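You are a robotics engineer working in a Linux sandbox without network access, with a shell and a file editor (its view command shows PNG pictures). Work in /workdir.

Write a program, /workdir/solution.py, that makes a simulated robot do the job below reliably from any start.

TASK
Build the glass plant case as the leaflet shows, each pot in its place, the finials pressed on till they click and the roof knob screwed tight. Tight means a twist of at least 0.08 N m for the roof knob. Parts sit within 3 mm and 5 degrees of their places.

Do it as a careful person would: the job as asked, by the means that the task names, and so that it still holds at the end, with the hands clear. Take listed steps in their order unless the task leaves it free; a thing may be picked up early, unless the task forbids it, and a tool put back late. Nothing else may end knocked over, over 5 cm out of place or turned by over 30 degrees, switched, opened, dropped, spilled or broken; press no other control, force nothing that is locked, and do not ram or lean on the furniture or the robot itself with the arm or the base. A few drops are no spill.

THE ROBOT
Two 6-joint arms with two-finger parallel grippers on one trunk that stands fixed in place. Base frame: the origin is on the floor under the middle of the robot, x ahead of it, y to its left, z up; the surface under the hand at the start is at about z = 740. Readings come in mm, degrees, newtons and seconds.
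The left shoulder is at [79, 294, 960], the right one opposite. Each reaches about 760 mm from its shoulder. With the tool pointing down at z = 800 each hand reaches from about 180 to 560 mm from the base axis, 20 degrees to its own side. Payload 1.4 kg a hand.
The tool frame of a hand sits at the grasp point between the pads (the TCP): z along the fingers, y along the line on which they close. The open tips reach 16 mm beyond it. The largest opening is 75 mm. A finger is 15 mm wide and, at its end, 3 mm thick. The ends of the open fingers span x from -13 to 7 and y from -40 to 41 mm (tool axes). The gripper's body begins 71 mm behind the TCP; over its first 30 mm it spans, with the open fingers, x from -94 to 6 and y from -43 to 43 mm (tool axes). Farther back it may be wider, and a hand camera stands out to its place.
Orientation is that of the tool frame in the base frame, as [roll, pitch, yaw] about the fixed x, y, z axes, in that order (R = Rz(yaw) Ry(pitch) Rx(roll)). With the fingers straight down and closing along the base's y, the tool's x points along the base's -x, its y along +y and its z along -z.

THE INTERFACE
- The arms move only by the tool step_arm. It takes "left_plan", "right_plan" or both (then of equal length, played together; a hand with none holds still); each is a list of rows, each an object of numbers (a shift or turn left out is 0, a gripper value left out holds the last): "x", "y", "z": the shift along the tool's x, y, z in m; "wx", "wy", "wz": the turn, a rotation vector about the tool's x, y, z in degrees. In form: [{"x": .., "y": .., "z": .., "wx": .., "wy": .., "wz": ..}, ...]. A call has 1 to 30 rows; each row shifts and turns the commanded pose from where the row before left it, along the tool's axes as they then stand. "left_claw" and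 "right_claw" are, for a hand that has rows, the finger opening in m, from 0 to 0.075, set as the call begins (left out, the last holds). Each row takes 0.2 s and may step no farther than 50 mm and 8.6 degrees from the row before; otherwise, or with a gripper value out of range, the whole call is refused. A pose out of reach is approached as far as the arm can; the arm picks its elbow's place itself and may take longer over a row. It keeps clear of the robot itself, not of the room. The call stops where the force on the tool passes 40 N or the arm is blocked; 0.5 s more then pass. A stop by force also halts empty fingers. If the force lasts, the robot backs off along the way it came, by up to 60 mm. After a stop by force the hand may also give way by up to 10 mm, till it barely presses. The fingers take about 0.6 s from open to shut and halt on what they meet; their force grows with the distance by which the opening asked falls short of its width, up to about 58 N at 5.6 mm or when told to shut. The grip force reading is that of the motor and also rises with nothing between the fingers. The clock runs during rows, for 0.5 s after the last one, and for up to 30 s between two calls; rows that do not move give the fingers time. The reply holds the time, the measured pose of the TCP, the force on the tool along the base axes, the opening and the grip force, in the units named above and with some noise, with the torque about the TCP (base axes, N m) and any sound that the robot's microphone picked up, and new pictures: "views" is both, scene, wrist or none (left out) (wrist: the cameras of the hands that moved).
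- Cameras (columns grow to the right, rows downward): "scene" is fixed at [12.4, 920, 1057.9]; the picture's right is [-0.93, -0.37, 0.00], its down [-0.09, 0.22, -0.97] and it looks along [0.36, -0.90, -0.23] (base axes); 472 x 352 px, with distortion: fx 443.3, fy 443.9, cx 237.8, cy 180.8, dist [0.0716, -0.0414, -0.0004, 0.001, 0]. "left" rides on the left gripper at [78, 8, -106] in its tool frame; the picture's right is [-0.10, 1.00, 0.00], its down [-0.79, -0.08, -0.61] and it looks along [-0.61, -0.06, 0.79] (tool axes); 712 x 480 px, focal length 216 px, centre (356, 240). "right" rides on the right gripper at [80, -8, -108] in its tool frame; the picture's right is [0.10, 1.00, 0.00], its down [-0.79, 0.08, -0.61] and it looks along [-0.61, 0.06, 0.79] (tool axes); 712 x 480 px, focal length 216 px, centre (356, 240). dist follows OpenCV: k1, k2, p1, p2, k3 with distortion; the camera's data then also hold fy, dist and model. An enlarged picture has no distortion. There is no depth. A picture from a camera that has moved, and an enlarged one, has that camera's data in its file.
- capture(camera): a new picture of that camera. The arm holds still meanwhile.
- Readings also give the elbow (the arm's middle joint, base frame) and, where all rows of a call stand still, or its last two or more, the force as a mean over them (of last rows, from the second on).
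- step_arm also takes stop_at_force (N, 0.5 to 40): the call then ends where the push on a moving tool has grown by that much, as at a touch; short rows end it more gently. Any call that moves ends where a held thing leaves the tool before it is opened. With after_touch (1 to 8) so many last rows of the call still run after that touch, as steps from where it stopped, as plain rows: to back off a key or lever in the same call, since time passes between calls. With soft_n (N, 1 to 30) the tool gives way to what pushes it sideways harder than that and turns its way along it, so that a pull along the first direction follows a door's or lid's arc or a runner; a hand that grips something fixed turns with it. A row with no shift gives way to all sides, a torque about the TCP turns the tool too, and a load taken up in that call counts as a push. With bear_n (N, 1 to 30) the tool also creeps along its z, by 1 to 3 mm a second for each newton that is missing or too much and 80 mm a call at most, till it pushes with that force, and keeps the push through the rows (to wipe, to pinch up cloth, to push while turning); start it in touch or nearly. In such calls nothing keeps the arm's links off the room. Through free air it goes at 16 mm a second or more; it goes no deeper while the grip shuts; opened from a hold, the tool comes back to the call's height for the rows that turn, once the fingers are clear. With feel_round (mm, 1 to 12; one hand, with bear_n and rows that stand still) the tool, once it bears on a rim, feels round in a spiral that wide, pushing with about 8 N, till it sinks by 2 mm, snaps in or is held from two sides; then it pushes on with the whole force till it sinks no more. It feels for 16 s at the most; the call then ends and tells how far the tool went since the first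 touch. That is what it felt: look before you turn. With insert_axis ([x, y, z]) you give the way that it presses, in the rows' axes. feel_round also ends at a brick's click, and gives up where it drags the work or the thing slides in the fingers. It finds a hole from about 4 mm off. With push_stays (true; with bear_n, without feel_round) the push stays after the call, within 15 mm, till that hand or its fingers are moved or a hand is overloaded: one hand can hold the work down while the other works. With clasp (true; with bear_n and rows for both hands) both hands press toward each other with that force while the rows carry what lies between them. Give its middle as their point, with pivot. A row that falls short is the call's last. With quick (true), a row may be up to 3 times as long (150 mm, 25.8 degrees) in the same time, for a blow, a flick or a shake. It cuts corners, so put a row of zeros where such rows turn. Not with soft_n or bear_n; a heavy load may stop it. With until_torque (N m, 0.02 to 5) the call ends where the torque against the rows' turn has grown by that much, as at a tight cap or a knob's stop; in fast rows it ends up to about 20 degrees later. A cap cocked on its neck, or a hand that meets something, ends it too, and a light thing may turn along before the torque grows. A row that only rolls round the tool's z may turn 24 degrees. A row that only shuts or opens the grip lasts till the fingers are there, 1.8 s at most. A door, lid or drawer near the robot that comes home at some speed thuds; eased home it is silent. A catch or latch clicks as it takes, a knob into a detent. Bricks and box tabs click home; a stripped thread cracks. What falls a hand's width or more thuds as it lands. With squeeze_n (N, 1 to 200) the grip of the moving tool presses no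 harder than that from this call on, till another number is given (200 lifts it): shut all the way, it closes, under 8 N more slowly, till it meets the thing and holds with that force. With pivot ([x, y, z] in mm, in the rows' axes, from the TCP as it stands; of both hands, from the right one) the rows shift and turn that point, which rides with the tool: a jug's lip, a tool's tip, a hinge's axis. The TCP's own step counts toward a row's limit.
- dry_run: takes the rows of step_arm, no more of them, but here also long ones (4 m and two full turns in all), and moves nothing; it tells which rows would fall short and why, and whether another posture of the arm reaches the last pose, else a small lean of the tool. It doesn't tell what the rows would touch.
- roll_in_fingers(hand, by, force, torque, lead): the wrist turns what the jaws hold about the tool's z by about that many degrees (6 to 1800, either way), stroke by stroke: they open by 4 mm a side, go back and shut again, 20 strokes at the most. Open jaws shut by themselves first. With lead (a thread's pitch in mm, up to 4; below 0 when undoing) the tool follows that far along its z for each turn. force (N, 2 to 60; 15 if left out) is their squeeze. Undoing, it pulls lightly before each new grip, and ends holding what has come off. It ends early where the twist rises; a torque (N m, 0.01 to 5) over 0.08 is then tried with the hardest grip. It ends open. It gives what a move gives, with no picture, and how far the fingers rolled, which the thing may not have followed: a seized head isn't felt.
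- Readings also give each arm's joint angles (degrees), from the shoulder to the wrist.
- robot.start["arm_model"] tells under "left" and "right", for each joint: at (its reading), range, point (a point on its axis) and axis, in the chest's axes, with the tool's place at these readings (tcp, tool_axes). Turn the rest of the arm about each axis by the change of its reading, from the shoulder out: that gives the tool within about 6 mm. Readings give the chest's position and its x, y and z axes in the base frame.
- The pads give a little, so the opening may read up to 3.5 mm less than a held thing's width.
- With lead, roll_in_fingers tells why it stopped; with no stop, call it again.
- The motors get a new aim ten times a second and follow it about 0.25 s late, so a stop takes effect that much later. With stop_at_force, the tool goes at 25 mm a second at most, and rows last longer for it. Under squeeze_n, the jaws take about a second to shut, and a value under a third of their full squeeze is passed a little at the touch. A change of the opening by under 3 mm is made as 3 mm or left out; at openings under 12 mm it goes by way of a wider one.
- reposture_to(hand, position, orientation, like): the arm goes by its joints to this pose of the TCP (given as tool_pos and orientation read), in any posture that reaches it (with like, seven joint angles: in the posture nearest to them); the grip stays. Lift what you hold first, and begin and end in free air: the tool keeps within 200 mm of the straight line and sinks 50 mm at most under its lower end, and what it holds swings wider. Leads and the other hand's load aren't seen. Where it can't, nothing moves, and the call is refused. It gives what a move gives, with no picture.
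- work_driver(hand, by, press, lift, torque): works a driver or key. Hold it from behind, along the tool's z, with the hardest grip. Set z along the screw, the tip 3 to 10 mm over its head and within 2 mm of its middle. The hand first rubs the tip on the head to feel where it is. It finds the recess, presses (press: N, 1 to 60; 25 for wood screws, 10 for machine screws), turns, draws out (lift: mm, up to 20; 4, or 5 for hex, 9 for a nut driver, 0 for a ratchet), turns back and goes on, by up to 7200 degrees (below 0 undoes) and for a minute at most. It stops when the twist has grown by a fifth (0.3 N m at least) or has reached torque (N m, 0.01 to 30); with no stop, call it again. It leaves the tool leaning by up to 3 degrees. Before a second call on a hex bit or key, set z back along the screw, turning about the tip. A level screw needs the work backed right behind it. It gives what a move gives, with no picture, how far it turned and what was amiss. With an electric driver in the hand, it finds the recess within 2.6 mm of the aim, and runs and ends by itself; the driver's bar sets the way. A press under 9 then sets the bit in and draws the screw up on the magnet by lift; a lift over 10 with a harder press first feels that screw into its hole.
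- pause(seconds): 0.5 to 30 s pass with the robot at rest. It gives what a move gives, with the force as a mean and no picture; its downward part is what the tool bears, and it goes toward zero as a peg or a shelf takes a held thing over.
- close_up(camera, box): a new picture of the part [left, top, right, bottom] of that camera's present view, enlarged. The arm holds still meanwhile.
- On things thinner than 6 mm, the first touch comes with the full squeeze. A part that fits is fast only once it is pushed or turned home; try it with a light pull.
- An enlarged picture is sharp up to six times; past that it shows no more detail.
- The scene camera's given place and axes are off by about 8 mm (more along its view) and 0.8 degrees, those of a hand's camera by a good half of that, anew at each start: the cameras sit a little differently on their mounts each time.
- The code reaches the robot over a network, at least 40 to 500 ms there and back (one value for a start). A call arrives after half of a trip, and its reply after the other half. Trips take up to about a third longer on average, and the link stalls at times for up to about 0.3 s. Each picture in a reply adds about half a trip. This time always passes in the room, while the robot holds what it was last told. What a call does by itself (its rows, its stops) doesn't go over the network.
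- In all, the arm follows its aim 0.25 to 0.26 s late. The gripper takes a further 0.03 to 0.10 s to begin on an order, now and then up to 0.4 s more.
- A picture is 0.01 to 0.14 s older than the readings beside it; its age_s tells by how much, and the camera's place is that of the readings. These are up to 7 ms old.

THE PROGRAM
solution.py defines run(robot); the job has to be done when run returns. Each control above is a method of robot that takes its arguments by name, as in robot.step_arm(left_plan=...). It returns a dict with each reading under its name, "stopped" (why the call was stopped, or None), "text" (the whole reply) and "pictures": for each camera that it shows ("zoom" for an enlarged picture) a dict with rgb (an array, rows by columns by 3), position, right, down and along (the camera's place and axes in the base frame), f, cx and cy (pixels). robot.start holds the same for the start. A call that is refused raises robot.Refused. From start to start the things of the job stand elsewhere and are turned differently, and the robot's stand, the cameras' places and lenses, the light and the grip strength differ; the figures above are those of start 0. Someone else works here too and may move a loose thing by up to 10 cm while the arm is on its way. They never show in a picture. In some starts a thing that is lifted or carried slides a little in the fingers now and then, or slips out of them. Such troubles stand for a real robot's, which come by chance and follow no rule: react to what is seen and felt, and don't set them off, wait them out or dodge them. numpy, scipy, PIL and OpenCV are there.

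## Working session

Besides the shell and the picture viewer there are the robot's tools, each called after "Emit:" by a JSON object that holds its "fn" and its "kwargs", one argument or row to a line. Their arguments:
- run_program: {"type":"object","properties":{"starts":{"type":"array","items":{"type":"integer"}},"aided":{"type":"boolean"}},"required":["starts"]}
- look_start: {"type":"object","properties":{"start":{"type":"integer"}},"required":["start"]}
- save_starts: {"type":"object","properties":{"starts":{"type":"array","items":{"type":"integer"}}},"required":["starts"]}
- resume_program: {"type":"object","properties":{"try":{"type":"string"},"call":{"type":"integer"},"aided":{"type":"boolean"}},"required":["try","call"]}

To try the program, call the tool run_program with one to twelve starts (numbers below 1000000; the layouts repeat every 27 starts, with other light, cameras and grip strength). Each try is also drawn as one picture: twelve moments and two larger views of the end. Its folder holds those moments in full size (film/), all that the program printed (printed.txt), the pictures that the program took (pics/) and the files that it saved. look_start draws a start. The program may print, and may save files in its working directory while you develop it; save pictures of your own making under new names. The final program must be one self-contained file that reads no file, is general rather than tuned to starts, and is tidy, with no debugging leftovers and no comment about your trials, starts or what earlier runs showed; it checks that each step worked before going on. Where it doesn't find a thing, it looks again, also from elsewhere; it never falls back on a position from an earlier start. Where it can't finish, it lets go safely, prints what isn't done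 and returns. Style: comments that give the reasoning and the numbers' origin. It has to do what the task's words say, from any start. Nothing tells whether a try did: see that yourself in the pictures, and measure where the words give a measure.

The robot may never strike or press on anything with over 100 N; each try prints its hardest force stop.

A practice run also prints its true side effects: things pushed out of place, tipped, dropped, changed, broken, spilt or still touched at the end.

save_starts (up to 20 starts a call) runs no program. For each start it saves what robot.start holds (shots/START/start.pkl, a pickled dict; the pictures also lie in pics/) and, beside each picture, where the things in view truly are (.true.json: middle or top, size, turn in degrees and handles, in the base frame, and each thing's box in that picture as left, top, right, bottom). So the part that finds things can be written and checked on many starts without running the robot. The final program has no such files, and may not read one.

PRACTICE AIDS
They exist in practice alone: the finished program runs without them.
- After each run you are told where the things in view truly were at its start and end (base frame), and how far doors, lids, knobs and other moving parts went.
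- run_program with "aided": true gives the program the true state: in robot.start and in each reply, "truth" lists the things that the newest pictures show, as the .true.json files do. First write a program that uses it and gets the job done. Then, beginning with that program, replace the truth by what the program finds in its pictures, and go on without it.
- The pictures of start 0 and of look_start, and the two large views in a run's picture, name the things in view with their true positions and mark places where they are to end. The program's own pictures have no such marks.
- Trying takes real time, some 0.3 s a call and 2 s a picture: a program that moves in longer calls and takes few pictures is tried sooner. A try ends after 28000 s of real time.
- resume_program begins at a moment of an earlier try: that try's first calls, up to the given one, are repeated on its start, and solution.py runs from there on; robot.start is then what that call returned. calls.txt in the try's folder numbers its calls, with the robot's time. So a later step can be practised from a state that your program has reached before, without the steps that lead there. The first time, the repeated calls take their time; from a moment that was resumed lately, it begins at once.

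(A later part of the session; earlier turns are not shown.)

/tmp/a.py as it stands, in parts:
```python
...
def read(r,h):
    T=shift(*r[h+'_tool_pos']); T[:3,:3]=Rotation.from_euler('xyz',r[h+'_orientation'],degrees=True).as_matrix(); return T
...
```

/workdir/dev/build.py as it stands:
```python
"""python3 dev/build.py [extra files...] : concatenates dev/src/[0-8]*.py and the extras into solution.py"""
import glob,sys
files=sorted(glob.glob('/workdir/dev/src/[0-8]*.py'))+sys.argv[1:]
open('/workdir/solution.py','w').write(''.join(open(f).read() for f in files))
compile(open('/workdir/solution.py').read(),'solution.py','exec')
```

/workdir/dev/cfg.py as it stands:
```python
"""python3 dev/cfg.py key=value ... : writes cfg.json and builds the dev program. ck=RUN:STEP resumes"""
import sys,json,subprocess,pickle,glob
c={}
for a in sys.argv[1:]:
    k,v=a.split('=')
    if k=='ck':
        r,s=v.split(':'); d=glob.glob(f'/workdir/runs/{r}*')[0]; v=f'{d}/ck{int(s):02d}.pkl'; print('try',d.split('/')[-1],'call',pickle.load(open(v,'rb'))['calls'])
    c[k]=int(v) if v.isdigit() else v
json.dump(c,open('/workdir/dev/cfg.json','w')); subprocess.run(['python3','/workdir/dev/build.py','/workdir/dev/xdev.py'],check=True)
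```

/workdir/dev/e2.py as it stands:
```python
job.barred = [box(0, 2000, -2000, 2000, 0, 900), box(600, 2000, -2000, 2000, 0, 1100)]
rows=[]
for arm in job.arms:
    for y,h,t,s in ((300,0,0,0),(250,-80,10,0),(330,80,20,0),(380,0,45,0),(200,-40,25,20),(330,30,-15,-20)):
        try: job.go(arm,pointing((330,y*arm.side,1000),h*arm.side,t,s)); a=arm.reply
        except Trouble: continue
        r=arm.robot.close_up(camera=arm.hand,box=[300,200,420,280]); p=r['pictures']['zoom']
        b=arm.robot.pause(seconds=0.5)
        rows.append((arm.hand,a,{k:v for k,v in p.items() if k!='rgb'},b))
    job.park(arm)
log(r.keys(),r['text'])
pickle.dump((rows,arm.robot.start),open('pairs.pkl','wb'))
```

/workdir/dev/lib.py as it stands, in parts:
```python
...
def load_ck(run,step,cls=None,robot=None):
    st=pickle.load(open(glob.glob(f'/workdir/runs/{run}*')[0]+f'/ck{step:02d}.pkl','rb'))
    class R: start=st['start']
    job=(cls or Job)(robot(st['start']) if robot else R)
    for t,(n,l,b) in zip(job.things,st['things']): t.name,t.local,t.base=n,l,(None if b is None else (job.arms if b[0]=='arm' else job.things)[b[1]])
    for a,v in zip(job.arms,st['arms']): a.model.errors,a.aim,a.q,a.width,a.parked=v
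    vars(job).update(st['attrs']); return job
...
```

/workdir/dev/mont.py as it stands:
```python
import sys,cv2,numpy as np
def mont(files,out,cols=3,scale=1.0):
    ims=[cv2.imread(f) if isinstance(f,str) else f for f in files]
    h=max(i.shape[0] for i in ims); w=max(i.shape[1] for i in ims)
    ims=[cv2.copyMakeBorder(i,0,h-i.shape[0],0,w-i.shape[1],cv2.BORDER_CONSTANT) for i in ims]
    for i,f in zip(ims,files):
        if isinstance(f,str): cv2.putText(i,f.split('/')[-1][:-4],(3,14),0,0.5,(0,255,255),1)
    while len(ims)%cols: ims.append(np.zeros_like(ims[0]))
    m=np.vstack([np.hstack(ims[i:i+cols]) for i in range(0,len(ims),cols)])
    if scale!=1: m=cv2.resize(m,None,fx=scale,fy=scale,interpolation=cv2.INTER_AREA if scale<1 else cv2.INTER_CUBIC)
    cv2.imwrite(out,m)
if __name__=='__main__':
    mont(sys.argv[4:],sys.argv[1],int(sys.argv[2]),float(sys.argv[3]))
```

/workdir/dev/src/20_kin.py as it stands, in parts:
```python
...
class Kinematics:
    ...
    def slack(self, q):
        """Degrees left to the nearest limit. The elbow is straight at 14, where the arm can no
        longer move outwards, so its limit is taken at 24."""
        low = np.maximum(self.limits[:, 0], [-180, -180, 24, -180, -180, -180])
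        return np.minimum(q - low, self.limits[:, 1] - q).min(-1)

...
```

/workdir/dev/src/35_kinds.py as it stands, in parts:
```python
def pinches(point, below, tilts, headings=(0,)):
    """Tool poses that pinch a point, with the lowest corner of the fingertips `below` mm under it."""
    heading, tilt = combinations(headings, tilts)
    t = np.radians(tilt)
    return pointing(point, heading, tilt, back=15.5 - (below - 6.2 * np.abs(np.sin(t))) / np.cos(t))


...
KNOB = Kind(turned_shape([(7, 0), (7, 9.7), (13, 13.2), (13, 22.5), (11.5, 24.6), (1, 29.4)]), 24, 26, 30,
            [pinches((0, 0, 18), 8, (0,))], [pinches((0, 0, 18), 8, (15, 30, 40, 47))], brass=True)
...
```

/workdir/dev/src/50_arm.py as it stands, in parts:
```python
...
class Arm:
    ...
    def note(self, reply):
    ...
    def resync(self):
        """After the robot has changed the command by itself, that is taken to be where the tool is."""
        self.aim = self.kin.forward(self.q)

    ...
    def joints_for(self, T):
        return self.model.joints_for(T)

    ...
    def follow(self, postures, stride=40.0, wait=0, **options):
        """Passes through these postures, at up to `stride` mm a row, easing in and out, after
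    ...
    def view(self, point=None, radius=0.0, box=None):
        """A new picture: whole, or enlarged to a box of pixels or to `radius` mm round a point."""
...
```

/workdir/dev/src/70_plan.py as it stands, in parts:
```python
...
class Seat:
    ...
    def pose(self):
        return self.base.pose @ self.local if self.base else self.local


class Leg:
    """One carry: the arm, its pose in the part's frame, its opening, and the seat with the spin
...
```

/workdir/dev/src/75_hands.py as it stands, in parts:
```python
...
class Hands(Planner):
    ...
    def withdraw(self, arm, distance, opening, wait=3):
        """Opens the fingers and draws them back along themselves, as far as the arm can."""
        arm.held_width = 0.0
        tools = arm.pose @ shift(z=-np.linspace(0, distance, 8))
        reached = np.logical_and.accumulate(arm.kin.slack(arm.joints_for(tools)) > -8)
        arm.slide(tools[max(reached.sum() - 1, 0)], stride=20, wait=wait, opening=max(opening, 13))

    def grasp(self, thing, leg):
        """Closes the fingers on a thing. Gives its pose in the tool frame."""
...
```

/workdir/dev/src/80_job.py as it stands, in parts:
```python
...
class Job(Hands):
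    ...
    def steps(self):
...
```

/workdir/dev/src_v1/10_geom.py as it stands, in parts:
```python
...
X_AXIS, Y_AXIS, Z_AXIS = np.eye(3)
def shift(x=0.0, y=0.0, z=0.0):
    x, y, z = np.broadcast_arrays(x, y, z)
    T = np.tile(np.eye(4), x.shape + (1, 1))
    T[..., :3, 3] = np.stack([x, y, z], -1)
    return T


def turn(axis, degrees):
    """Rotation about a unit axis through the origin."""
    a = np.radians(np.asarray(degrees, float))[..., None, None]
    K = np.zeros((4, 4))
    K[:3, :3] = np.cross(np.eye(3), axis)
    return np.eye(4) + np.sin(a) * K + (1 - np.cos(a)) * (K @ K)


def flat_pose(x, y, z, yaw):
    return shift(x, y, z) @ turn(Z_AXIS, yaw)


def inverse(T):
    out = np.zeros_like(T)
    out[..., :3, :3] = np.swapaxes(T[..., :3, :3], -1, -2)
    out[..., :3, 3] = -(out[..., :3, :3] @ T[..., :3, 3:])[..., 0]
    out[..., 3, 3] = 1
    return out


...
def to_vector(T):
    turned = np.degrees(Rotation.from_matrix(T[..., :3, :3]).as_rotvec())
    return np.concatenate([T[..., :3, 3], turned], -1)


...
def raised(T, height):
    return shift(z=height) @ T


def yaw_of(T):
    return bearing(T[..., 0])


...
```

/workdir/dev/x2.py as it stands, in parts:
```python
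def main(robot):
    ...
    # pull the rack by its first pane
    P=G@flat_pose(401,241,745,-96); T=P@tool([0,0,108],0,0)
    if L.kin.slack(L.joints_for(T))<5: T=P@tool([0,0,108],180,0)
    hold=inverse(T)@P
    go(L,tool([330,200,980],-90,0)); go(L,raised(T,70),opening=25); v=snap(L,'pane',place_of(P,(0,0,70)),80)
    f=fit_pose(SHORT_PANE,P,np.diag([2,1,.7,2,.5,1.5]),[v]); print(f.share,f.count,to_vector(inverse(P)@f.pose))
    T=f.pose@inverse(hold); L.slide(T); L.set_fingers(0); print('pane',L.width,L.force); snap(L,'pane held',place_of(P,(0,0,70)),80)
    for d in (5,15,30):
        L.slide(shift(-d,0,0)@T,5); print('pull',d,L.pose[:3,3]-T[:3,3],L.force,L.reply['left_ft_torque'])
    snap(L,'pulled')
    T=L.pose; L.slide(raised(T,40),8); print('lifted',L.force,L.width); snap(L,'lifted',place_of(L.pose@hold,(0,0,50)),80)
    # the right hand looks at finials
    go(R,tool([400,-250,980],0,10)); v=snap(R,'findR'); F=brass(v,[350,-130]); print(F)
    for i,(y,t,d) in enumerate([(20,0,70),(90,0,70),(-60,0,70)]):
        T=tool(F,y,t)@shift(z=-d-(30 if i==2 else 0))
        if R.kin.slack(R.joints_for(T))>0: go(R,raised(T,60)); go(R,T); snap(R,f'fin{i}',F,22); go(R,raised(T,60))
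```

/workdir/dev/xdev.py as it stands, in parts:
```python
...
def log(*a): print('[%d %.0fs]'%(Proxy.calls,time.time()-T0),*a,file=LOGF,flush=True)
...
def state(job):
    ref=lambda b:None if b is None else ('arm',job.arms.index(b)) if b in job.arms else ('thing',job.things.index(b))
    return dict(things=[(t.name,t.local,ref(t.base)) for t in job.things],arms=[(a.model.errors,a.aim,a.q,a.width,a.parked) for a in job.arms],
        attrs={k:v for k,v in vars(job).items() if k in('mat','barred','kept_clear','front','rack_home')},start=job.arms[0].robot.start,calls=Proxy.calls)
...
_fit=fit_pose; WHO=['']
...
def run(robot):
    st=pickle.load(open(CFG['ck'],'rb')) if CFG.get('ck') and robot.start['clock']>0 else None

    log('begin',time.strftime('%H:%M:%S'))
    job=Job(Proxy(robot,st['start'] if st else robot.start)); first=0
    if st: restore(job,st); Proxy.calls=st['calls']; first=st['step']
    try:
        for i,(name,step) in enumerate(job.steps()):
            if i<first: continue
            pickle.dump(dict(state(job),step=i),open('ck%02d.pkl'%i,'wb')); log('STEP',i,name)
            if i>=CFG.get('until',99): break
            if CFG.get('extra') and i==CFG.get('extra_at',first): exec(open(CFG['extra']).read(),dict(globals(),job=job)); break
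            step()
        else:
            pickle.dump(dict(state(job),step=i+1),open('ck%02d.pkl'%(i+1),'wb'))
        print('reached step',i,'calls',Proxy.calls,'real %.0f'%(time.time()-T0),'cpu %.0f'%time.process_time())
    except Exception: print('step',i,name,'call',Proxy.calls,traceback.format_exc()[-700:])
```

```bash
cd /workdir; sed -n '/^\[501/,/^\[532/p' runs/027_start0/trace.txt | cut -c1-170 | grep -v "judge finial 0.[0-5]"; sed -n '/^\[727/,$p' runs/027_start0/trace.txt | cut -c1-200; tail -12 runs/027_start0/calls.txt | cut -c1-300
```

```text
[501 1s] STEP 16 the finials
[501 1s]  leg finial right from [ 250. -219.  758.] lean 0 to [ 358. -209.  758.] lean 0 table
[502 7s]       mv 22 at [ 240.49 -213.14  864.75] lag [-1.52  0.74 -2.43] rot 0.3 F [ 1.8  1.8 -0.4] w 32.4
[503 7s]   look [ 243. -216.  747.]
[503 7s]     judge finial 0.92 [ 258.55 -220.99  747.8 ] [0.53 0.36 0.11]
[504 9s]       mv 4 at [ 251.23 -220.63  784.98] lag [-0.78 -2.21 -2.83] rot 0.3 F [ 1.4 -0.3  1.5] w 38.5
[505 10s]    fit#1 finial sh 0.94 n 91 su 0.8 d [-0.77 -0.87  0.69 -0.1   0.04 -0.57] sd [0.36 0.14 0.13 0.25 0.34 0.35]
[506 11s]       mv 4 at [ 250.33 -219.31  756.94] lag [-0.95 -0.1  -1.56] rot 0.1 F [-1.1 -1.8  6.4] w 38.5
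[507 12s]       mv 2 at [ 251.24 -219.41  757.44] lag [-0.69 -0.26 -2.15] rot 0.2 F [ 0.2 -1.5  0.1] w 38.5
[508 14s]       mv 1 at [ 251.04 -219.11  757.44] lag [-0.89  0.04 -2.16] rot 0.2 F [-0.2  0.1 -0.4] w 18.4
[509 15s]       mv 2 at [ 250.35 -218.6   756.83] lag [-0.67  0.51  0.38] rot 0.1 F [ 0.7 -3.7 15.4] w 18.4
[510 18s]       mv 7 at [ 249.7  -217.37  785.76] lag [-0.65  1.16 -1.08] rot 0.2 F [ 1.3 -0.1 -2.2] w 27.4
[510 19s]  leg finial right from [ 252. -218.  758.] lean 0 to [ 417. -140.  758.] lean 0 table
[511 20s]       mv 4 at [ 244.2  -211.55  865.82] lag [ 0.03  2.23 -1.46] rot 0.3 F [-0.3  0.8 -1.9] w 27.4
[512 21s]   look [ 245. -216.  747.]
[512 21s]     judge finial 0.79 [ 255.41 -222.2   747.31] [0.53 0.37 0.11]
[512 22s]  leg finial right from [ 250. -218.  758.] lean 0 to [ 382. -173.  758.] lean 0 table
[513 25s]       mv 22 at [ 248.89 -217.1   786.03] lag [-0.94  0.87 -1.79] rot 0.3 F [-0.9 -1.1  0.5] w 38.2
[514 26s]    fit#2 finial sh 0.89 n 91 su 1.1 d [-1.37 -0.39  1.27  0.03  0.08 -0.21] sd [0.36 0.13 0.15 0.24 0.32 0.35]
[515 28s]       mv 4 at [ 247.43 -216.69  756.86] lag [-1.05  1.64 -2.23] rot 0.3 F [-0.3  0.3  1.3] w 38.2
[516 29s]       mv 2 at [ 247.32 -218.08  758.79] lag [-1.89  1.4  -1.87] rot 0.3 F [ 0.1  1.5 -0.5] w 38.2
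[517 30s]       mv 2 at [ 248.91 -218.21  758.71] lag [-1.11  1.45 -2.16] rot 0.2 F [-1.6 -0.6  0.9] w 38.2
[518 31s]       mv 1 at [ 248.81 -218.11  758.81] lag [-1.2   1.55 -2.06] rot 0.2 F [ 0.9  1.2 -0.4] w 10.4
[519 32s]       mv 2 at [ 248.41 -217.99  758.2 ] lag [-0.38  0.14  0.38] rot 0.5 F [-1.5  1.1 13.3] w 10.4
[520 34s]       mv 7 at [ 247.7  -216.35  785.92] lag [-0.65  1.47 -2.28] rot 0.2 F [ 0.2  0.  -0.8] w 19.4
[520 35s]  leg finial right from [ 250. -218.  758.] lean 0 to [ 318. -226.  758.] lean 0 table
[521 38s]       mv 4 at [ 242.99 -215.51  866.3 ] lag [-0.72 -0.04 -0.99] rot 0.2 F [-1.8 -0.4 -1.1] w 19.4
[522 40s]   look [ 244. -213.  747.]
[522 40s]     judge finial 0.99 [ 251.72 -240.12  747.92] [0.51 0.37 0.13]
[522 40s]  leg finial left from [ 251. -219.  757.] lean 45 to [445. 128. 906.] lean 45 plinth
[523 45s]       mv 19 at [ 224.56 -510.35 1008.87] lag [-0.43 -0.41 -1.14] rot 0.3 F [-2.9  2.2 -1.5] w 19.4
[524 50s]   ! step_arm stopped in row 30 (left hand): the force on the tool passed its limit at 65 N (the readings are from after the stop) (hand on the robot's body); th
[524 50s]       mv 47 at [ 102.64    0.62 1509.86] lag [-0.01  0.03 -0.01] rot 0.0 F [ 0.6  1.2 -3.3] w 28.4
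[524 50s]   TROUBLE the left arm was stopped: stopped in row 30 (left hand): the force on the tool passed its limit at 65 N (the readings are from after the stop) (hand o
[524 50s]  leg finial right from [ 251. -222.  758.] lean 31 to [445. 106. 902.] lean 59 plinth
[525 54s]       mv 26 at [ 235.52  506.18 1010.74] lag [10.49 -3.9   0.76] rot 1.2 F [0.6 0.5 1.2] w 28.4
[526 56s]       mv 15 at [ 255.   -169.31  850.5 ] lag [-2.97  0.37 -2.77] rot 0.3 F [-0.1  0.5  1.4] w 19.4
[527 57s]   look [ 251. -226.  747.]
[527 57s]     judge finial 0.91 [ 250.65 -242.    748.02] [0.52 0.36 0.12]
[528 61s]   ! step_arm stopped in row 7 (right hand): the arm was blocked (forearm on something outside); the commanded pose is now the measured one ['the right forearm l
[528 61s]       mv 8 at [ 252.03 -192.25  818.21] lag [ 0.02  0.02 -0.01] rot 0.0 F [-1.1 -1.6  0.9] w 28.4
[528 61s]   TROUBLE the right arm was stopped: stopped in row 7 (right hand): the arm was blocked (forearm on something outside); the commanded pose is now the measured o
[528 61s]  leg finial left from [ 250. -220.  757.] lean 45 to [445. 128. 906.] lean 45 plinth
[529 66s]       mv 18 at [ 223.23 -511.15 1008.45] lag [-1.75 -1.21 -1.55] rot 0.1 F [-1.2 -0.1 -0.7] w 28.4
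[530 71s]       mv 29 at [ 236.3  -199.35  863.9 ] lag [-5.38 -1.71  0.73] rot 0.2 F [-0.7  3.4  0.7] w 28.4
[531 72s]   look [ 250. -228.  747.]
[531 72s]     judge finial 0.88 [ 251.41 -240.26  747.15] [0.53 0.37 0.12]
[532 78s]       mv 25 at [ 251.27 -197.5   779.88] lag [1.15 0.04 1.35] rot 0.3 F [-0.1  0.2  0.1] w 28.4
[727 584s]       mv 7 at [318.84 220.78 784.34] lag [-0.94 -0.52 -1.65] rot 0.4 F [ 0.2 -0.9 -1.1] w 33.1
[727 584s]  leg knob left from [324. 201. 766.] lean 0 to [364.  64. 964.] lean 0 plinth
[728 587s]       mv 15 at [321.69 199.44 874.86] lag [ 0.18 -1.07  0.16] rot 0.5 F [-1.7  0.9 -0.6] w 33.1
[729 589s]   look [324. 201. 755.]
[729 589s]     judge knob 0.79 [326.32 195.78 736.55] [0.51 0.37 0.11]
[730 590s]       mv 4 at [328.48 195.44 796.73] lag [ 2.1  -0.37  1.25] rot 0.3 F [-0.5 -0.2  1. ] w 40.3
[731 592s]    fit#59 knob sh 0.90 n 79 su 1.8 d [ 0.68  0.84 -2.64  0.01  0.19  0.03] sd [0.18 0.12 0.32 0.32 0.32 1.12]
[732 594s]       mv 4 at [330.22 196.37 763.73] lag [ 3.07 -0.29  0.89] rot 0.2 F [-0.7 -0.7  0.6] w 40.3
[733 596s]       mv 2 at [326.1  197.37 761.51] lag [ 1.1   0.52 -0.69] rot 0.5 F [-0.4 -0.2  0.3] w 40.3
[734 598s]       mv 2 at [327.31 195.9  762.64] lag [ 1.57 -0.45 -0.49] rot 0.6 F [0.8 0.7 0. ] w 40.3
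[735 600s]       mv 1 at [327.14 195.26 763.21] lag [ 1.39 -1.08  0.08] rot 0.4 F [1.4 0.1 0.5] w 24.1
[736 602s]       mv 5 at [325.78 197.14 790.17] lag [ 0.01  0.8  -1.95] rot 0.3 F [ 0.  -0.4 -1.5] w 24.1
[737 610s]       mv 29 at [365.17  63.98 986.24] lag [ 1.38 -0.02 -0.04] rot 0.2 F [-1.9  2.1 -1.2] w 24.1
[739 614s]    fit#60 knob(held) sh 0.83 n 101 su 1.3 d [ 0.52  0.48  0.77  0.11 -0.81 -0.  ] sd [0.17 0.14 0.25 0.44 0.38 0.6 ]
[739 614s]    fit#61 knob(held) sh 0.88 n 107 su 0.7 d [ 0.58  0.38  0.78 -0.37 -1.08 -0.  ] sd [0.17 0.15 0.25 0.52 0.41 1.8 ]
[739 614s]    fit#62 knob(held) sh 0.89 n 109 su 0.3 d [ 0.57  0.33  0.7  -0.48 -1.32  0.  ] sd [0.18 0.15 0.25 0.54 0.42 4.2 ]
[739 614s]    fit#63 roof sh 0.73 n 265 su 1.1 d [ 0.83  0.31  0.68  0.22 -0.06  0.44] sd [0.09 0.06 0.17 0.07 0.08 0.08]
[739 614s]    fit#64 roof sh 0.73 n 266 su 0.4 d [ 0.86  0.34  0.73  0.26 -0.08  0.46] sd [0.09 0.06 0.17 0.07 0.08 0.08]
[739 614s]    fit#65 roof sh 0.73 n 263 su 0.2 d [ 0.85  0.33  0.71  0.25 -0.08  0.45] sd [0.1  0.06 0.17 0.07 0.08 0.08]
[740 617s]       mv 3 at [365.88  63.13 978.11] lag [ 1.34 -0.33 -0.14] rot 0.5 F [-1.3  1.  -1.4] w 24.1
[741 618s]       mv 2 at [364.96  63.28 976.43] lag [ 1.36 -0.4  -1.92] rot 0.3 F [ 1.6 -1.8 -0.4] w 24.1
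[742 620s]       mv 2 at [364.77  63.48 977.02] lag [ 1.46 -0.32 -2.6 ] rot 0.3 F [-0.1  0.3 -0.8] w 24.1
[743 622s]       mv 2 at [365.08  63.58 977.84] lag [ 1.92 -0.2  -2.64] rot 0.3 F [ 0.9 -0.6 -1.2] w 24.1
[744 624s]       mv 2 at [365.27  62.94 979.35] lag [ 2.49 -0.75 -1.41] rot 0.3 F [ 1.2 -1.2  0. ] w 24.1
[745 626s]       mv 2 at [364.47  62.75 978.71] lag [ 2.2  -1.3  -1.28] rot 0.6 F [ 0.7 -1.  -0.2] w 24.1
[746 629s]       mv 3 at [364.84  64.21 969.44] lag [ 2.53 -0.1  -1.54] rot 0.3 F [ 1.8 -1.5  0.8] w 24.1
[747 635s]       mv 3 at [364.17  64.42 967.41] lag [1.97 0.43 5.44] rot 0.5 F [ 0.7 -1.7 12.7] w 24.1
[747 635s]   lowered h 3.1 lag 5.4 F [ 0.7 -1.7 12.7]
[748 639s]       mv 2 at [365.59  65.03 967.95] lag [1.4  0.63 3.06] rot 0.1 F [-3.4  1.2  4.4] w 24.1
[749 699s]   ! roll_in_fingers the arm has no room for the strokes ['fingers rolled: 68.0', 'strokes: 3', 'stopped: the arm has no room for the strokes']
[749 699s] rolled 360 [362.72  62.21 965.72] 24.8 [ 2.2 -3.3  0.3] 1498.7
[751 706s]       mv 2 at [362.42  62.12 965.35] lag [-0.33 -0.07  0.64] rot 0.5 F [ 2.3 -2.   1. ] w 24.1
[752 710s]       mv 7 at [361.78  61.57 996.01] lag [-0.66 -0.12  0.67] rot 0.3 F [-2.   2.5 -1.1] w 33.1
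[753 712s]    fit#66 knob sh 0.84 n 74 su 3.4 d [-1.24 -0.94  2.83 -0.08  0.17  0.  ] sd [0.22 0.19 0.29 0.53 0.56 0.72]
742 1460.9 s step_arm
743 1462.2 s step_arm
744 1463.5 s step_arm
745 1464.8 s step_arm
746 1466.3 s step_arm
747 1467.9 s step_arm
748 1469.2 s step_arm
749 1498.7 s roll_in_fingers
750 1499.2 s close_up
751 1500.8 s step_arm
752 1503.4 s step_arm
753 1503.8 s close_up
```

View /workdir/runs/027_start0/film.png

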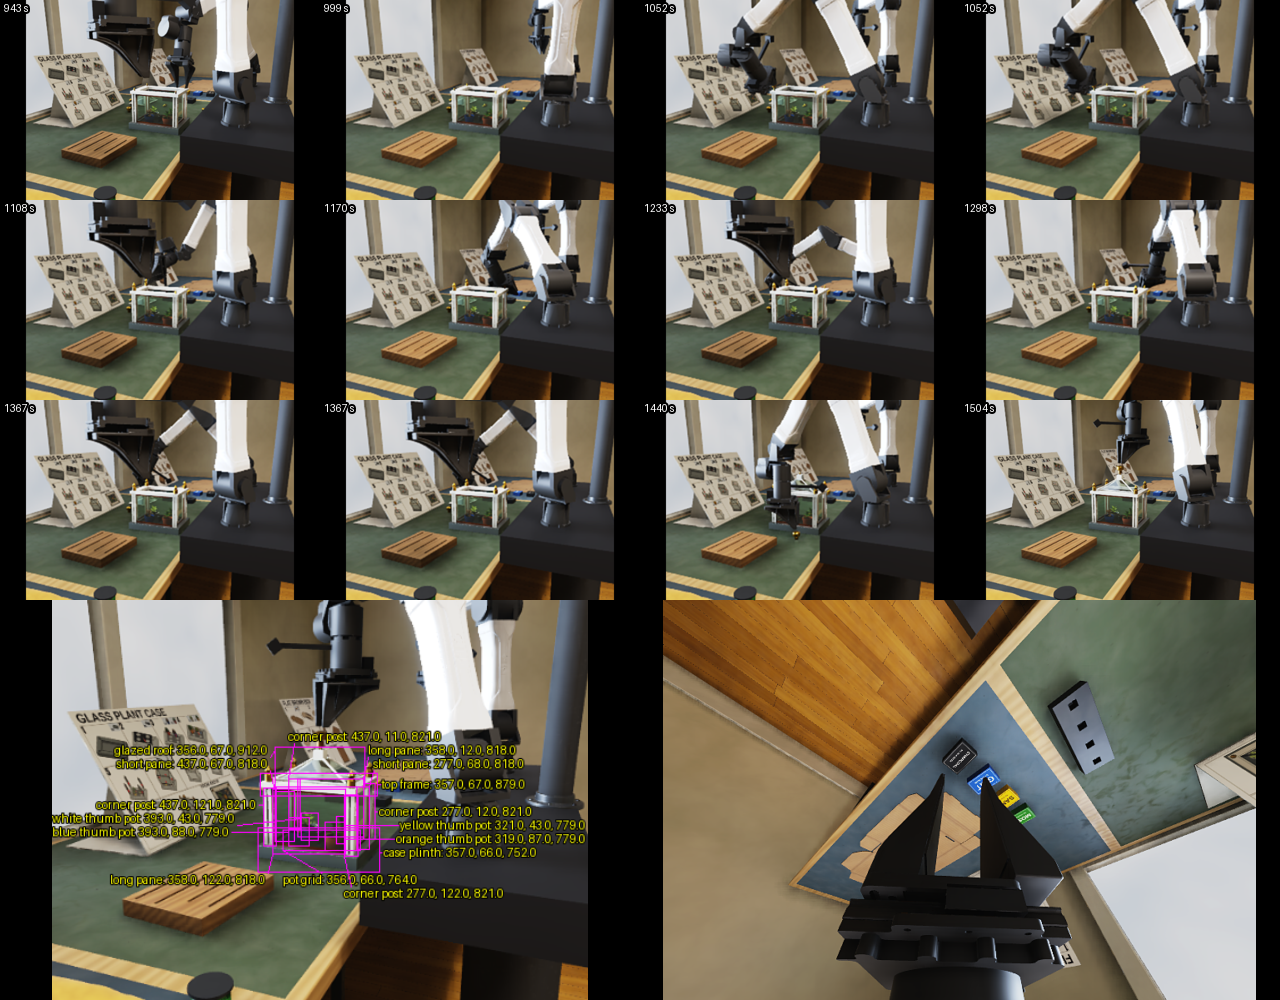

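```bash
cd /workdir/dev && cat > e1.py <<'E'
knob=job.knob
def arcs():
    out=[]
    for arm in job.arms:
        for tilt in (0,15,30):
            grip=pinches((0,0,18),8,(tilt,))[0]
            tools=knob.pose@turn(Z_AXIS,-np.arange(0,720,6))@grip
            ok=arm.kin.slack(arm.joints_for(tools))>3
            up=arm.kin.slack(arm.joints_for(tools@shift(z=-30)))>0
            runs=np.zeros(len(ok)+1,int)
            for i in range(len(ok))[::-1]: runs[i]=(runs[i+1]+1)*ok[i]
            i=(runs[:-1]*up).argmax(); out.append((min((runs[i]-1)*6,150)-2*tilt,(runs[i]-1)*6,arm,tools[i],tilt)); log('arc',arm.hand,tilt,(runs[i]-1)*6)
    return max(out,key=lambda a:a[0])
if 'run' in globals():
    _,length,arm,tool,tilt=arcs(); length=min(length,150)
    leg=Leg(arm,inverse(knob.pose)@tool,40,None)
    local=job.grasp(knob,leg); arm.held_width=0
    axis=arm.pose@local; axis=flat_pose(*axis[:3,3],yaw_of(axis)); grip=inverse(axis)@arm.aimed
    tools=axis@turn(Z_AXIS,-np.linspace(0,length,12))@grip
    total=0
    def tq(): return np.array(arm.reply[arm.hand+'_ft_torque'])
    def rep(w): log(w,total,'z %.1f'%arm.pose[2,3],'T',tq(),'F',arm.force,'rot',to_vector(inverse(arm.aimed)@arm.pose),'w',arm.width,arm.reply[arm.hand+'_gripper_force'],arm.reply['clock'])
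    for k,sq in enumerate([20]*12+[35,200,200]):
        arm.follow(arm.joints_for(raised(tools,-2.5)),stride=45,wait=5,opening=0,squeeze_n=sq); total+=length; rep('turned sq %d'%sq)
        arm.follow(arm.joints_for(tools[::-1]),stride=45,wait=2,opening=34); rep('   back')
        v=arm.view(knob.middle,40); cv2.imwrite('k%02d.jpg'%k,v.rgb[:,:,::-1])
        f=_fit(KNOB.shape,axis,np.diag([1.5,1.5,2,.5,.5,.1]),[v]); log('   knob',f.share,f.pose[:3,3]-axis[:3,3])
    job.withdraw(arm,30,40)
E
python3 - <<'E'
from lib import *
job=load_ck('027',22); log=print
exec(open('e1.py').read()); arcs()
k=job.arms[0].kin; print(k.points,k.axes,k.tool,k.limits)
E
python3 - <<'E'
p='/workdir/dev/xdev.py'; s=open(p).read()
s=s.replace("enumerate(job.steps()):","enumerate(list(job.steps())+[('end',lambda:None)]):")
s=s.replace("""        else:
            pickle.dump(dict(state(job),step=i+1),open('ck%02d.pkl'%(i+1),'wb'))
""","")
open(p,'w').write(s)
E
python3 cfg.py ck=027:22 keep=1 halt=2 extra=/workdir/dev/e1.py
```

```text
arc left 0 78
arc left 15 180
arc left 30 162
arc right 0 -6
arc right 15 78
arc right 30 132
[[  60.    299.9   919.  ]
 [  79.97  299.9   959.9 ]
 [  80.    299.9  1223.94]
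 [  19.98  299.9  1468.9 ]
 [  20.01  299.9  1542.94]
 [  20.01  299.9  1542.94]] [[ 0.  0. -1.]
 [ 0.  1.  0.]
 [ 0.  1. -0.]
 [ 0.  1. -0.]
 [-1.  0. -0.]
 [ 0.  0. -1.]] [[   1.      0.     -0.     63.99]
 [  -0.      1.     -0.    299.87]
 [   0.      0.      1.   1709.21]
 [   0.      0.      0.      1.  ]] [[-148.  173.]
 [ -88.  118.]
 [   2.  175.]
 [ -88.   88.]
 [   2.  178.]
 [-118.  118.]]
try 027_start0 call 753
```

Emit:
{"fn": "resume_program", "kwargs": {
  "try": "027_start0",
  "call": 753
}}

```text
start 0: the program ran to its end; ended at 1714 s after 51 calls; force stops 1, the hardest at 65 N; side effects: none; picture: runs/028_start0/film.png
truly, at the start (base frame, mm): case plinth middle [496.0, 80.0, 752.0], turned 24.0 degrees; pot grid middle [286.0, 249.0, 758.0], turned -98.0 degrees; orange thumb pot middle [206.0, 394.0, 773.0], turned 180.0 degrees; blue thumb pot middle [338.0, 504.0, 773.0], turned 42.0 degrees; yellow thumb pot middle [442.0, 477.0, 773.0], turned -97.0 degrees; white thumb pot middle [279.0, 395.0, 773.0], turned 50.0 degrees; corner post middle [348.0, -360.0, 819.0], turned -93.0 degrees; corner post middle [394.0, -363.0, 819.0], turned -93.0 degrees; corner post middle [440.0, -365.0, 819.0], turned -93.0 degrees; corner post middle [485.0, -368.0, 819.0], turned -93.0 degrees; short pane middle [379.0, 348.0, 799.0], turned -95.0 degrees; short pane middle [415.0, 345.0, 799.0], turned -95.0 degrees; long pane middle [451.0, 342.0, 799.0], turned -95.0 degrees; long pane middle [486.0, 338.0, 799.0], turned -95.0 degrees; top frame middle [348.0, -180.0, 745.0], turned -87.0 degrees; glazed roof middle [576.0, -248.0, 775.0], turned 85.0 degrees
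truly, at the end (base frame, mm): case plinth middle [357.0, 66.0, 752.0], turned 0.0 degrees; pot grid middle [356.0, 66.0, 764.0], turned -180.0 degrees; orange thumb pot middle [319.0, 87.0, 779.0], turned 44.0 degrees; blue thumb pot middle [393.0, 88.0, 779.0], turned 119.0 degrees; yellow thumb pot middle [321.0, 43.0, 779.0], turned 27.0 degrees; white thumb pot middle [393.0, 43.0, 779.0], turned -81.0 degrees; corner post middle [437.0, 121.0, 821.0], turned 0.0 degrees; corner post middle [436.0, 11.0, 821.0], turned -90.0 degrees; corner post middle [277.0, 122.0, 821.0], turned 0.0 degrees; corner post middle [276.0, 12.0, 821.0], turned 0.0 degrees; short pane middle [437.0, 67.0, 818.0], turned 90.0 degrees; short pane middle [276.0, 68.0, 818.0], turned 90.0 degrees; long pane middle [357.0, 12.0, 818.0], turned 180.0 degrees; long pane middle [357.0, 122.0, 818.0], turned 180.0 degrees; top frame middle [356.0, 67.0, 879.0], turned 0.0 degrees; glazed roof middle [355.0, 68.0, 912.0], turned 180.0 degrees
reached step 22 calls 804 real 998 cpu 3
```

```bash
cd /workdir; cat runs/028_start0/trace.txt | cut -c1-220
```

```text
[0 669s] begin 21:45:11
[753 669s] STEP 22 end
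[753 669s] arc left 0 78
[753 669s] arc left 15 180
[753 669s] arc left 30 162
[753 669s] arc right 0 -6
[753 669s] arc right 15 78
[753 669s] arc right 30 132
[755 675s]    fit#1 knob sh 0.90 n 96 su 3.4 d [ 2.78  1.6   4.97 -0.07  0.46 -0.05] sd [0.2  0.18 0.23 0.31 0.32 1.11]
[759 696s] turned sq 20 150 z 969.9 T [0.06 0.16 0.04] F [ 2.6 -2.1  4. ] rot [-2.65  0.67 -1.53 -0.65 -0.61  0.3 ] w 24.8 19.8 1521.5
[760 701s]    back 150 z 970.9 T [ 0.02  0.02 -0.07] F [ 1.3 -1.7  1.6] rot [ 0.88  0.37 -0.86  0.06  0.    0.6 ] w 34.6 0.1 1527.3
[761 702s]    knob 0.8703703703703703 [-0.13 -0.15  0.41]
[762 716s] turned sq 20 300 z 970.0 T [-0.01 -0.06  0.03] F [-3.1  1.3  0.4] rot [-2.2   1.49 -1.73 -0.54 -0.5   0.3 ] w 24.8 16.6 1534.9
[763 721s]    back 300 z 971.1 T [ 0.02  0.   -0.02] F [-2.7  2.  -0.8] rot [ 0.01  0.98 -0.83  0.07  0.09  0.7 ] w 33.8 0.0 1540.7
[764 722s]    knob 0.8348623853211009 [ 0.16  0.02 -0.14]
[765 744s] turned sq 20 450 z 970.0 T [0.   0.04 0.02] F [ 0.4 -1.   2.8] rot [-3.6   1.58 -1.39 -0.65 -0.71  0.3 ] w 24.5 16.2 1548.1
[766 749s]    back 450 z 971.7 T [-0.02  0.02  0.  ] F [-1.9  0.9 -1.3] rot [ 0.81  0.37 -1.7   0.29  0.1   0.79] w 33.5 0.0 1553.6
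[767 750s]    knob 0.8796296296296297 [ 0.34 -0.94 -0.63]
[768 765s] turned sq 20 600 z 970.2 T [-0.03 -0.05  0.01] F [ 0.8 -2.1  5.6] rot [-3.7   1.9  -1.59 -0.72 -0.61  0.39] w 24.8 16.8 1561.1
[769 770s]    back 600 z 970.7 T [ 0.01  0.02 -0.01] F [ 2.6 -1.7  1. ] rot [ 0.67  1.   -0.66  0.26 -0.09  0.59] w 33.8 0.2 1566.9
[770 771s]    knob 0.8440366972477065 [ 0.4  -1.29 -0.86]
[771 786s] turned sq 20 750 z 969.9 T [0.01 0.08 0.  ] F [ 1.5 -1.3  3.8] rot [-3.01  1.36 -1.44 -0.67 -0.71  0.2 ] w 24.8 16.8 1574.4
[772 792s]    back 750 z 971.4 T [ 0.   -0.03 -0.04] F [-3.7  3.  -1.5] rot [ 0.96  0.31 -1.38  0.02  0.11  0.41] w 33.8 0.1 1580.1
[773 793s]    knob 0.8240740740740741 [-0.2  -0.52 -1.83]
[774 807s] turned sq 20 900 z 970.0 T [-0.04 -0.01  0.04] F [-1.1  0.6  0.3] rot [-3.1   0.66 -1.5  -0.52 -0.41  0.39] w 24.5 17.0 1587.8
[775 812s]    back 900 z 971.6 T [-0.01  0.02  0.03] F [-3.8  2.4 -1.5] rot [ 0.59 -1.01 -1.49  0.36 -0.09  0.58] w 33.5 0.0 1593.5
[776 813s]    knob 0.7592592592592593 [-0.13 -0.09 -2.15]
[777 827s] turned sq 20 1050 z 969.8 T [-0.06  0.01 -0.02] F [-1.3  1.   2.1] rot [-2.94  1.14 -1.37 -0.66 -0.59  0.58] w 24.8 16.0 1600.9
[778 831s]    back 1050 z 970.3 T [0.01 0.03 0.02] F [ 1.4 -1.9  0.7] rot [ 1.    0.66 -0.31  0.14 -0.09  0.49] w 33.8 0.1 1606.6
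[779 833s]    knob 0.8055555555555556 [-0.05 -0.94 -2.07]
[780 847s] turned sq 20 1200 z 970.0 T [-0.05  0.01  0.04] F [-1.5  1.5  3.1] rot [-3.31  1.52 -1.44 -0.57 -0.61  0.2 ] w 24.8 16.8 1614.1
[781 852s]    back 1200 z 970.0 T [ 0.02  0.01 -0.02] F [ 3.1 -2.1  1.1] rot [ 0.58  0.71  0.11  0.16 -0.1   0.59] w 33.8 0.1 1619.8
[782 853s]    knob 0.8611111111111112 [ 0.69 -0.8  -2.63]
[783 867s] turned sq 20 1350 z 970.0 T [-0.1  -0.01  0.03] F [-0.9 -0.1  0.3] rot [-2.57  1.26 -1.62 -0.42 -0.3   0.39] w 24.8 16.9 1627.3
[784 871s]    back 1350 z 971.0 T [-0.03  0.    0.  ] F [ 0.1  1.1 -0.2] rot [ 0.37 -0.01 -0.89  0.22 -0.08  0.39] w 33.8 0.1 1633.1
[785 872s]    knob 0.8055555555555556 [ 0.38  0.41 -3.2 ]
[786 886s] turned sq 20 1500 z 970.1 T [0.01 0.05 0.06] F [-0.1 -1.4  2.9] rot [-2.46  2.26 -1.71 -0.72 -0.5   0.38] w 24.8 16.7 1640.6
[787 890s]    back 1500 z 971.8 T [ 0.02 -0.04 -0.06] F [ 1.  -0.2  0.7] rot [ 1.06  0.39 -1.84  0.12  0.11  0.41] w 33.8 0.2 1646.3
[788 891s]    knob 0.822429906542056 [ 0.36 -1.38 -3.52]
[789 908s] turned sq 20 1650 z 970.2 T [-0.02 -0.04  0.01] F [ 1.4 -1.3  3.7] rot [-2.77  1.91 -1.82 -0.7  -0.61  0.1 ] w 24.8 17.0 1654.0
[790 912s]    back 1650 z 971.2 T [ 0.01  0.05 -0.02] F [ 3.8 -3.4  1.4] rot [ 0.83  1.01 -1.19  0.14 -0.09  0.49] w 33.8 0.1 1659.7
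[791 913s]    knob 0.8611111111111112 [ 0.23 -1.34 -3.75]
[792 927s] turned sq 20 1800 z 970.1 T [0.03 0.01 0.01] F [ 0.4 -1.4  5.2] rot [-3.01  1.97 -1.56 -0.77 -0.71  0.2 ] w 24.8 16.2 1667.1
[793 933s]    back 1800 z 971.5 T [ 0.01 -0.03 -0.04] F [-2.6  1.6 -1.8] rot [ 0.86  0.38 -1.46  0.04  0.11  0.51] w 33.8 0.1 1672.8
[794 934s]    knob 0.8518518518518519 [ 0.8  -0.7  -4.38]
[795 951s] turned sq 35 1950 z 971.2 T [ 0.03  0.29 -0.01] F [-1.1  0.8  3.3] rot [-3.31  0.54 -2.7  -0.64 -0.81  0.3 ] w 24.1 33.0 1680.0
[796 955s]    back 1950 z 971.3 T [-0.02 -0.01 -0.01] F [-1.9  1.2 -0.9] rot [ 0.91  1.32 -1.25  0.15  0.3   0.61] w 34.2 0.0 1685.7
[797 956s]    knob 0.839622641509434 [ 0.4  -0.8  -4.47]
[798 972s] turned sq 200 2100 z 970.6 T [0.07 0.42 0.12] F [ 2.6 -1.9  7. ] rot [-4.29 -0.15 -1.79 -0.73 -1.07 -0.65] w 24.1 58.3 1692.7
[799 978s]    back 2100 z 971.1 T [0.02 0.   0.  ] F [ 1.3 -0.3  0.5] rot [ 0.54  0.36 -0.98  0.02  0.01  0.41] w 33.8 0.2 1698.5
[800 979s]    knob 0.8691588785046729 [-0.13 -0.89 -5.42]
[801 988s]   ! step_arm stopped in row 17 (left hand): the held thing left the tool; the commanded pose is now the measured one ['stopped in row 17 (left hand): the held thing left the tool; the commanded pose is now the
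[801 988s] turned sq 200 2250 z 972.3 T [-0.07 -0.08  0.03] F [-0.1 -0.1  0.7] rot [ 0.02 -0.   -0.02 -0.   -0.    0.  ] w 0.0 44.4 1704.0
[802 995s]    back 2250 z 969.7 T [-0.01  0.    0.01] F [-1.9  2.  -0.5] rot [ 1.08  3.27  0.27 -0.87  0.51  0.09] w 33.8 0.0 1711.1
[803 996s]    knob 0.8073394495412844 [-1.33  1.28 -5.36]
[804 998s]   ! step_arm None ['left hand out of reach, approached as far as the arm can: row 6 (row 6: joint 4 at its end (1 is at the shoulder); short by 10.0 mm and 1.0 degrees)']
```

```bash
cd /workdir/dev && python3 - <<'E'
s=open('e1.py').read()
s=s.replace("if 'run' in globals():\n","if 'run' in globals():\n    a=job.arms[0]; a.note(a.robot.robot.start); a.resync(); job.withdraw(a,22,40)\n")
s=s.replace("length=min(length,150)","length=60").replace("[20]*12+[35,200,200]","[12,20,20,30,40,200,200]")
s=s.replace("arm.follow(arm.joints_for(raised(tools,-2.5)),stride=45,wait=5,opening=0,squeeze_n=sq); total+=length; rep('turned sq %d'%sq)",
"""arm.follow(arm.joints_for(raised(tools[:6],-2.5)),stride=45,wait=5,opening=0,squeeze_n=sq); rep('half sq %d'%sq)
        arm.follow(arm.joints_for(raised(tools[6:],-2.5)),stride=45); total+=length; rep('turned sq %d'%sq)""")
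open('e2.py','w').write(s)
E
python3 cfg.py ck=027:22 keep=1 halt=2 extra=/workdir/dev/e2.py
```

```text
try 027_start0 call 753
```

Emit:
{"fn": "resume_program", "kwargs": {
  "try": "028_start0",
  "call": 802
}}

```text
start 0: the program ran to its end; ended at 1795 s after 35 calls; force stops 0; side effects: none; picture: runs/029_start0/film.png
truly, at the start (base frame, mm): case plinth middle [496.0, 80.0, 752.0], turned 24.0 degrees; pot grid middle [286.0, 249.0, 758.0], turned -98.0 degrees; orange thumb pot middle [206.0, 394.0, 773.0], turned 180.0 degrees; blue thumb pot middle [338.0, 504.0, 773.0], turned 42.0 degrees; yellow thumb pot middle [442.0, 477.0, 773.0], turned -97.0 degrees; white thumb pot middle [279.0, 395.0, 773.0], turned 50.0 degrees; corner post middle [348.0, -360.0, 819.0], turned -93.0 degrees; corner post middle [394.0, -363.0, 819.0], turned -93.0 degrees; corner post middle [440.0, -365.0, 819.0], turned -93.0 degrees; corner post middle [485.0, -368.0, 819.0], turned -93.0 degrees; short pane middle [379.0, 348.0, 799.0], turned -95.0 degrees; short pane middle [415.0, 345.0, 799.0], turned -95.0 degrees; long pane middle [451.0, 342.0, 799.0], turned -95.0 degrees; long pane middle [486.0, 338.0, 799.0], turned -95.0 degrees; top frame middle [348.0, -180.0, 745.0], turned -87.0 degrees; glazed roof middle [576.0, -248.0, 775.0], turned 85.0 degrees
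truly, at the end (base frame, mm): case plinth middle [357.0, 66.0, 752.0], turned 0.0 degrees; pot grid middle [356.0, 66.0, 764.0], turned -180.0 degrees; orange thumb pot middle [319.0, 87.0, 779.0], turned 44.0 degrees; blue thumb pot middle [393.0, 88.0, 779.0], turned 119.0 degrees; yellow thumb pot middle [321.0, 43.0, 779.0], turned 27.0 degrees; white thumb pot middle [393.0, 43.0, 779.0], turned -81.0 degrees; corner post middle [437.0, 121.0, 821.0], turned 0.0 degrees; corner post middle [436.0, 11.0, 821.0], turned -90.0 degrees; corner post middle [277.0, 122.0, 821.0], turned 0.0 degrees; corner post middle [276.0, 12.0, 821.0], turned 0.0 degrees; short pane middle [437.0, 67.0, 818.0], turned 89.0 degrees; short pane middle [277.0, 68.0, 818.0], turned 89.0 degrees; long pane middle [357.0, 12.0, 818.0], turned 180.0 degrees; long pane middle [358.0, 122.0, 818.0], turned 179.0 degrees; top frame middle [356.0, 67.0, 879.0], turned -1.0 degrees; glazed roof middle [356.0, 67.0, 912.0], turned 178.0 degrees
reached step 22 calls 788 real 520 cpu 2
```

```bash
cd /workdir; cat runs/029_start0/trace.txt | cut -c1-220
```

```text
[0 388s] begin 21:59:46
[753 388s] STEP 22 end
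[754 391s] arc left 0 78
[754 391s] arc left 15 180
[754 391s] arc left 30 162
[754 391s] arc right 0 -6
[754 391s] arc right 15 78
[754 391s] arc right 30 132
[756 394s]    fit#1 knob sh 0.82 n 72 su 1.5 d [ 0.84  2.36 -0.92 -0.32  0.22  0.08] sd [0.31 0.32 0.32 0.57 0.56 1.11]
[756 394s]    fit#2 knob sh 0.83 n 72 su 0.8 d [ 0.61  2.01 -0.76 -1.11  0.63  0.09] sd [0.43 0.47 0.38 0.87 0.82 3.33]
[756 394s]    fit#3 knob sh 0.82 n 71 su 0.4 d [ 0.58  2.38 -1.04 -0.57  1.31  0.33] sd [0.46 0.52 0.41 0.95 0.93 7.67]
[760 409s] half sq 12 0 z 964.0 T [ 0.01 -0.05  0.18] F [-1.5  1.3  1.8] rot [-1.25 -0.9  -0.39  0.4  -0.78 -1.09] w 24.8 10.2 1723.9
[761 413s] turned sq 12 60 z 963.7 T [0.07 0.04 0.17] F [ 3.8 -2.8  4.1] rot [-1.17 -1.03 -0.05 -0.1  -0.74 -1.11] w 24.8 10.0 1726.2
[762 417s]    back 60 z 966.1 T [-0.02  0.03  0.02] F [ 2.8 -2.2  1.4] rot [ 0.32 -0.64 -0.35  0.34 -0.18 -0.02] w 33.8 0.1 1729.8
[763 418s]    knob 0.8073394495412844 [ 0.16 -1.05  0.84]
[764 426s] half sq 20 60 z 965.4 T [ 0.05 -0.02  0.12] F [ 1.8 -0.9  4.7] rot [-5.07 -1.61 -0.81  0.37 -1.38 -1.2 ] w 24.5 16.8 1734.9
[765 431s] turned sq 20 120 z 965.7 T [-0.05 -0.03 -0.06] F [-0.4  2.5  0.9] rot [-10.75  -1.58   0.29   0.33  -2.8   -0.45] w 19.4 16.7 1737.6
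[766 435s]    back 120 z 965.5 T [-0.01  0.01 -0.01] F [ 2.  -0.6  1. ] rot [-0.47  0.77  0.43  0.01 -0.09 -0.1 ] w 34.2 0.1 1741.1
[767 436s]    knob 0.8333333333333334 [-0.7  -0.42  0.79]
[768 443s] half sq 20 120 z 964.9 T [0.05 0.   0.13] F [ 2.3 -1.6  5.9] rot [-4.69 -2.07 -0.43  0.08 -1.28 -1.19] w 24.1 16.8 1746.1
[769 449s] turned sq 20 180 z 965.4 T [-0.03  0.03  0.  ] F [ 5.7 -2.6  4.4] rot [-10.92  -1.94   0.72   0.17  -2.91  -0.75] w 19.4 16.8 1748.4
[770 453s]    back 180 z 965.9 T [-0.05 -0.01  0.01] F [-0.6  1.4  1.1] rot [ 0.28 -0.15 -0.13  0.24 -0.28 -0.02] w 34.6 0.0 1751.9
[771 454s]    knob 0.8532110091743119 [-0.7  -0.57  0.64]
[772 460s] half sq 30 180 z 965.0 T [0.11 0.05 0.41] F [ 2.7 -3.   4.9] rot [-1.02 -1.44 -1.46  0.19 -0.27 -2.73] w 24.5 29.0 1756.5
[773 464s] turned sq 30 240 z 964.7 T [ 0.03 -0.03  0.44] F [ 0.5 -1.8  3.9] rot [-1.33 -1.44 -1.   -0.04 -0.69 -2.88] w 24.5 28.4 1758.8
[774 469s]    back 240 z 965.9 T [ 0.02 -0.01  0.02] F [-2.   1.9 -0.4] rot [ 0.38  0.43 -0.14  0.24 -0.18 -0.02] w 34.6 0.0 1762.1
[775 470s]    knob 0.8256880733944955 [ 0.17 -1.8   0.34]
[776 476s] half sq 40 240 z 965.3 T [-0.03 -0.07  0.49] F [ 0.2 -0.5  3.6] rot [-2.64 -1.73 -1.34  0.21 -0.97 -3.64] w 24.5 34.5 1766.3
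[777 481s] turned sq 40 300 z 965.4 T [ 0.05 -0.03  0.51] F [-0.1 -1.4  3.8] rot [-0.88 -1.17 -1.86 -0.13 -0.4  -3.37] w 24.5 34.1 1768.7
[778 485s]    back 300 z 965.9 T [0.04 0.02 0.02] F [ 2.7 -2.2  1.6] rot [-1.43 -0.05  0.34  0.2   0.01 -0.1 ] w 34.6 0.1 1772.2
[779 486s]    knob 0.8623853211009175 [ 1.29 -1.34  1.21]
[780 492s] half sq 200 300 z 965.0 T [0.13 0.06 0.81] F [ 1.6 -1.5  5.5] rot [-3.49 -1.25 -0.77 -0.15 -0.36 -4.98] w 24.1 57.9 1776.2
[781 498s] turned sq 200 360 z 965.5 T [0.09 0.   0.33] F [0.3 1.  0.5] rot [-7.99 -1.67 -0.22 -0.13 -2.17 -2.69] w 22.7 58.2 1778.5
[782 502s]    back 360 z 966.3 T [-0.01  0.03  0.02] F [-0.4  1.1 -1.2] rot [-0.93 -0.61 -0.23  0.3  -0.09 -0.11] w 33.8 0.0 1781.8
[783 503s]    knob 0.8703703703703703 [ 0.42 -1.75  0.65]
[784 509s] half sq 200 360 z 964.8 T [-0.01 -0.04  0.79] F [-1.2  0.6  2.4] rot [-3.25 -1.52 -0.66 -0.19 -0.56 -5.18] w 24.1 58.3 1785.8
[785 514s] turned sq 200 420 z 965.6 T [0.2  0.06 0.33] F [ 2.8 -3.4  4.2] rot [-8.44 -0.8  -0.19  0.2  -2.06 -2.49] w 22.7 58.4 1788.2
[786 518s]    back 420 z 966.2 T [-0.04 -0.02 -0.05] F [-0.7  1.2 -0.1] rot [-1.75  0.43  0.07  0.32 -0.1  -0.01] w 33.8 0.1 1791.7
[787 519s]    knob 0.8490566037735849 [ 0.38 -1.78  0.37]
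```

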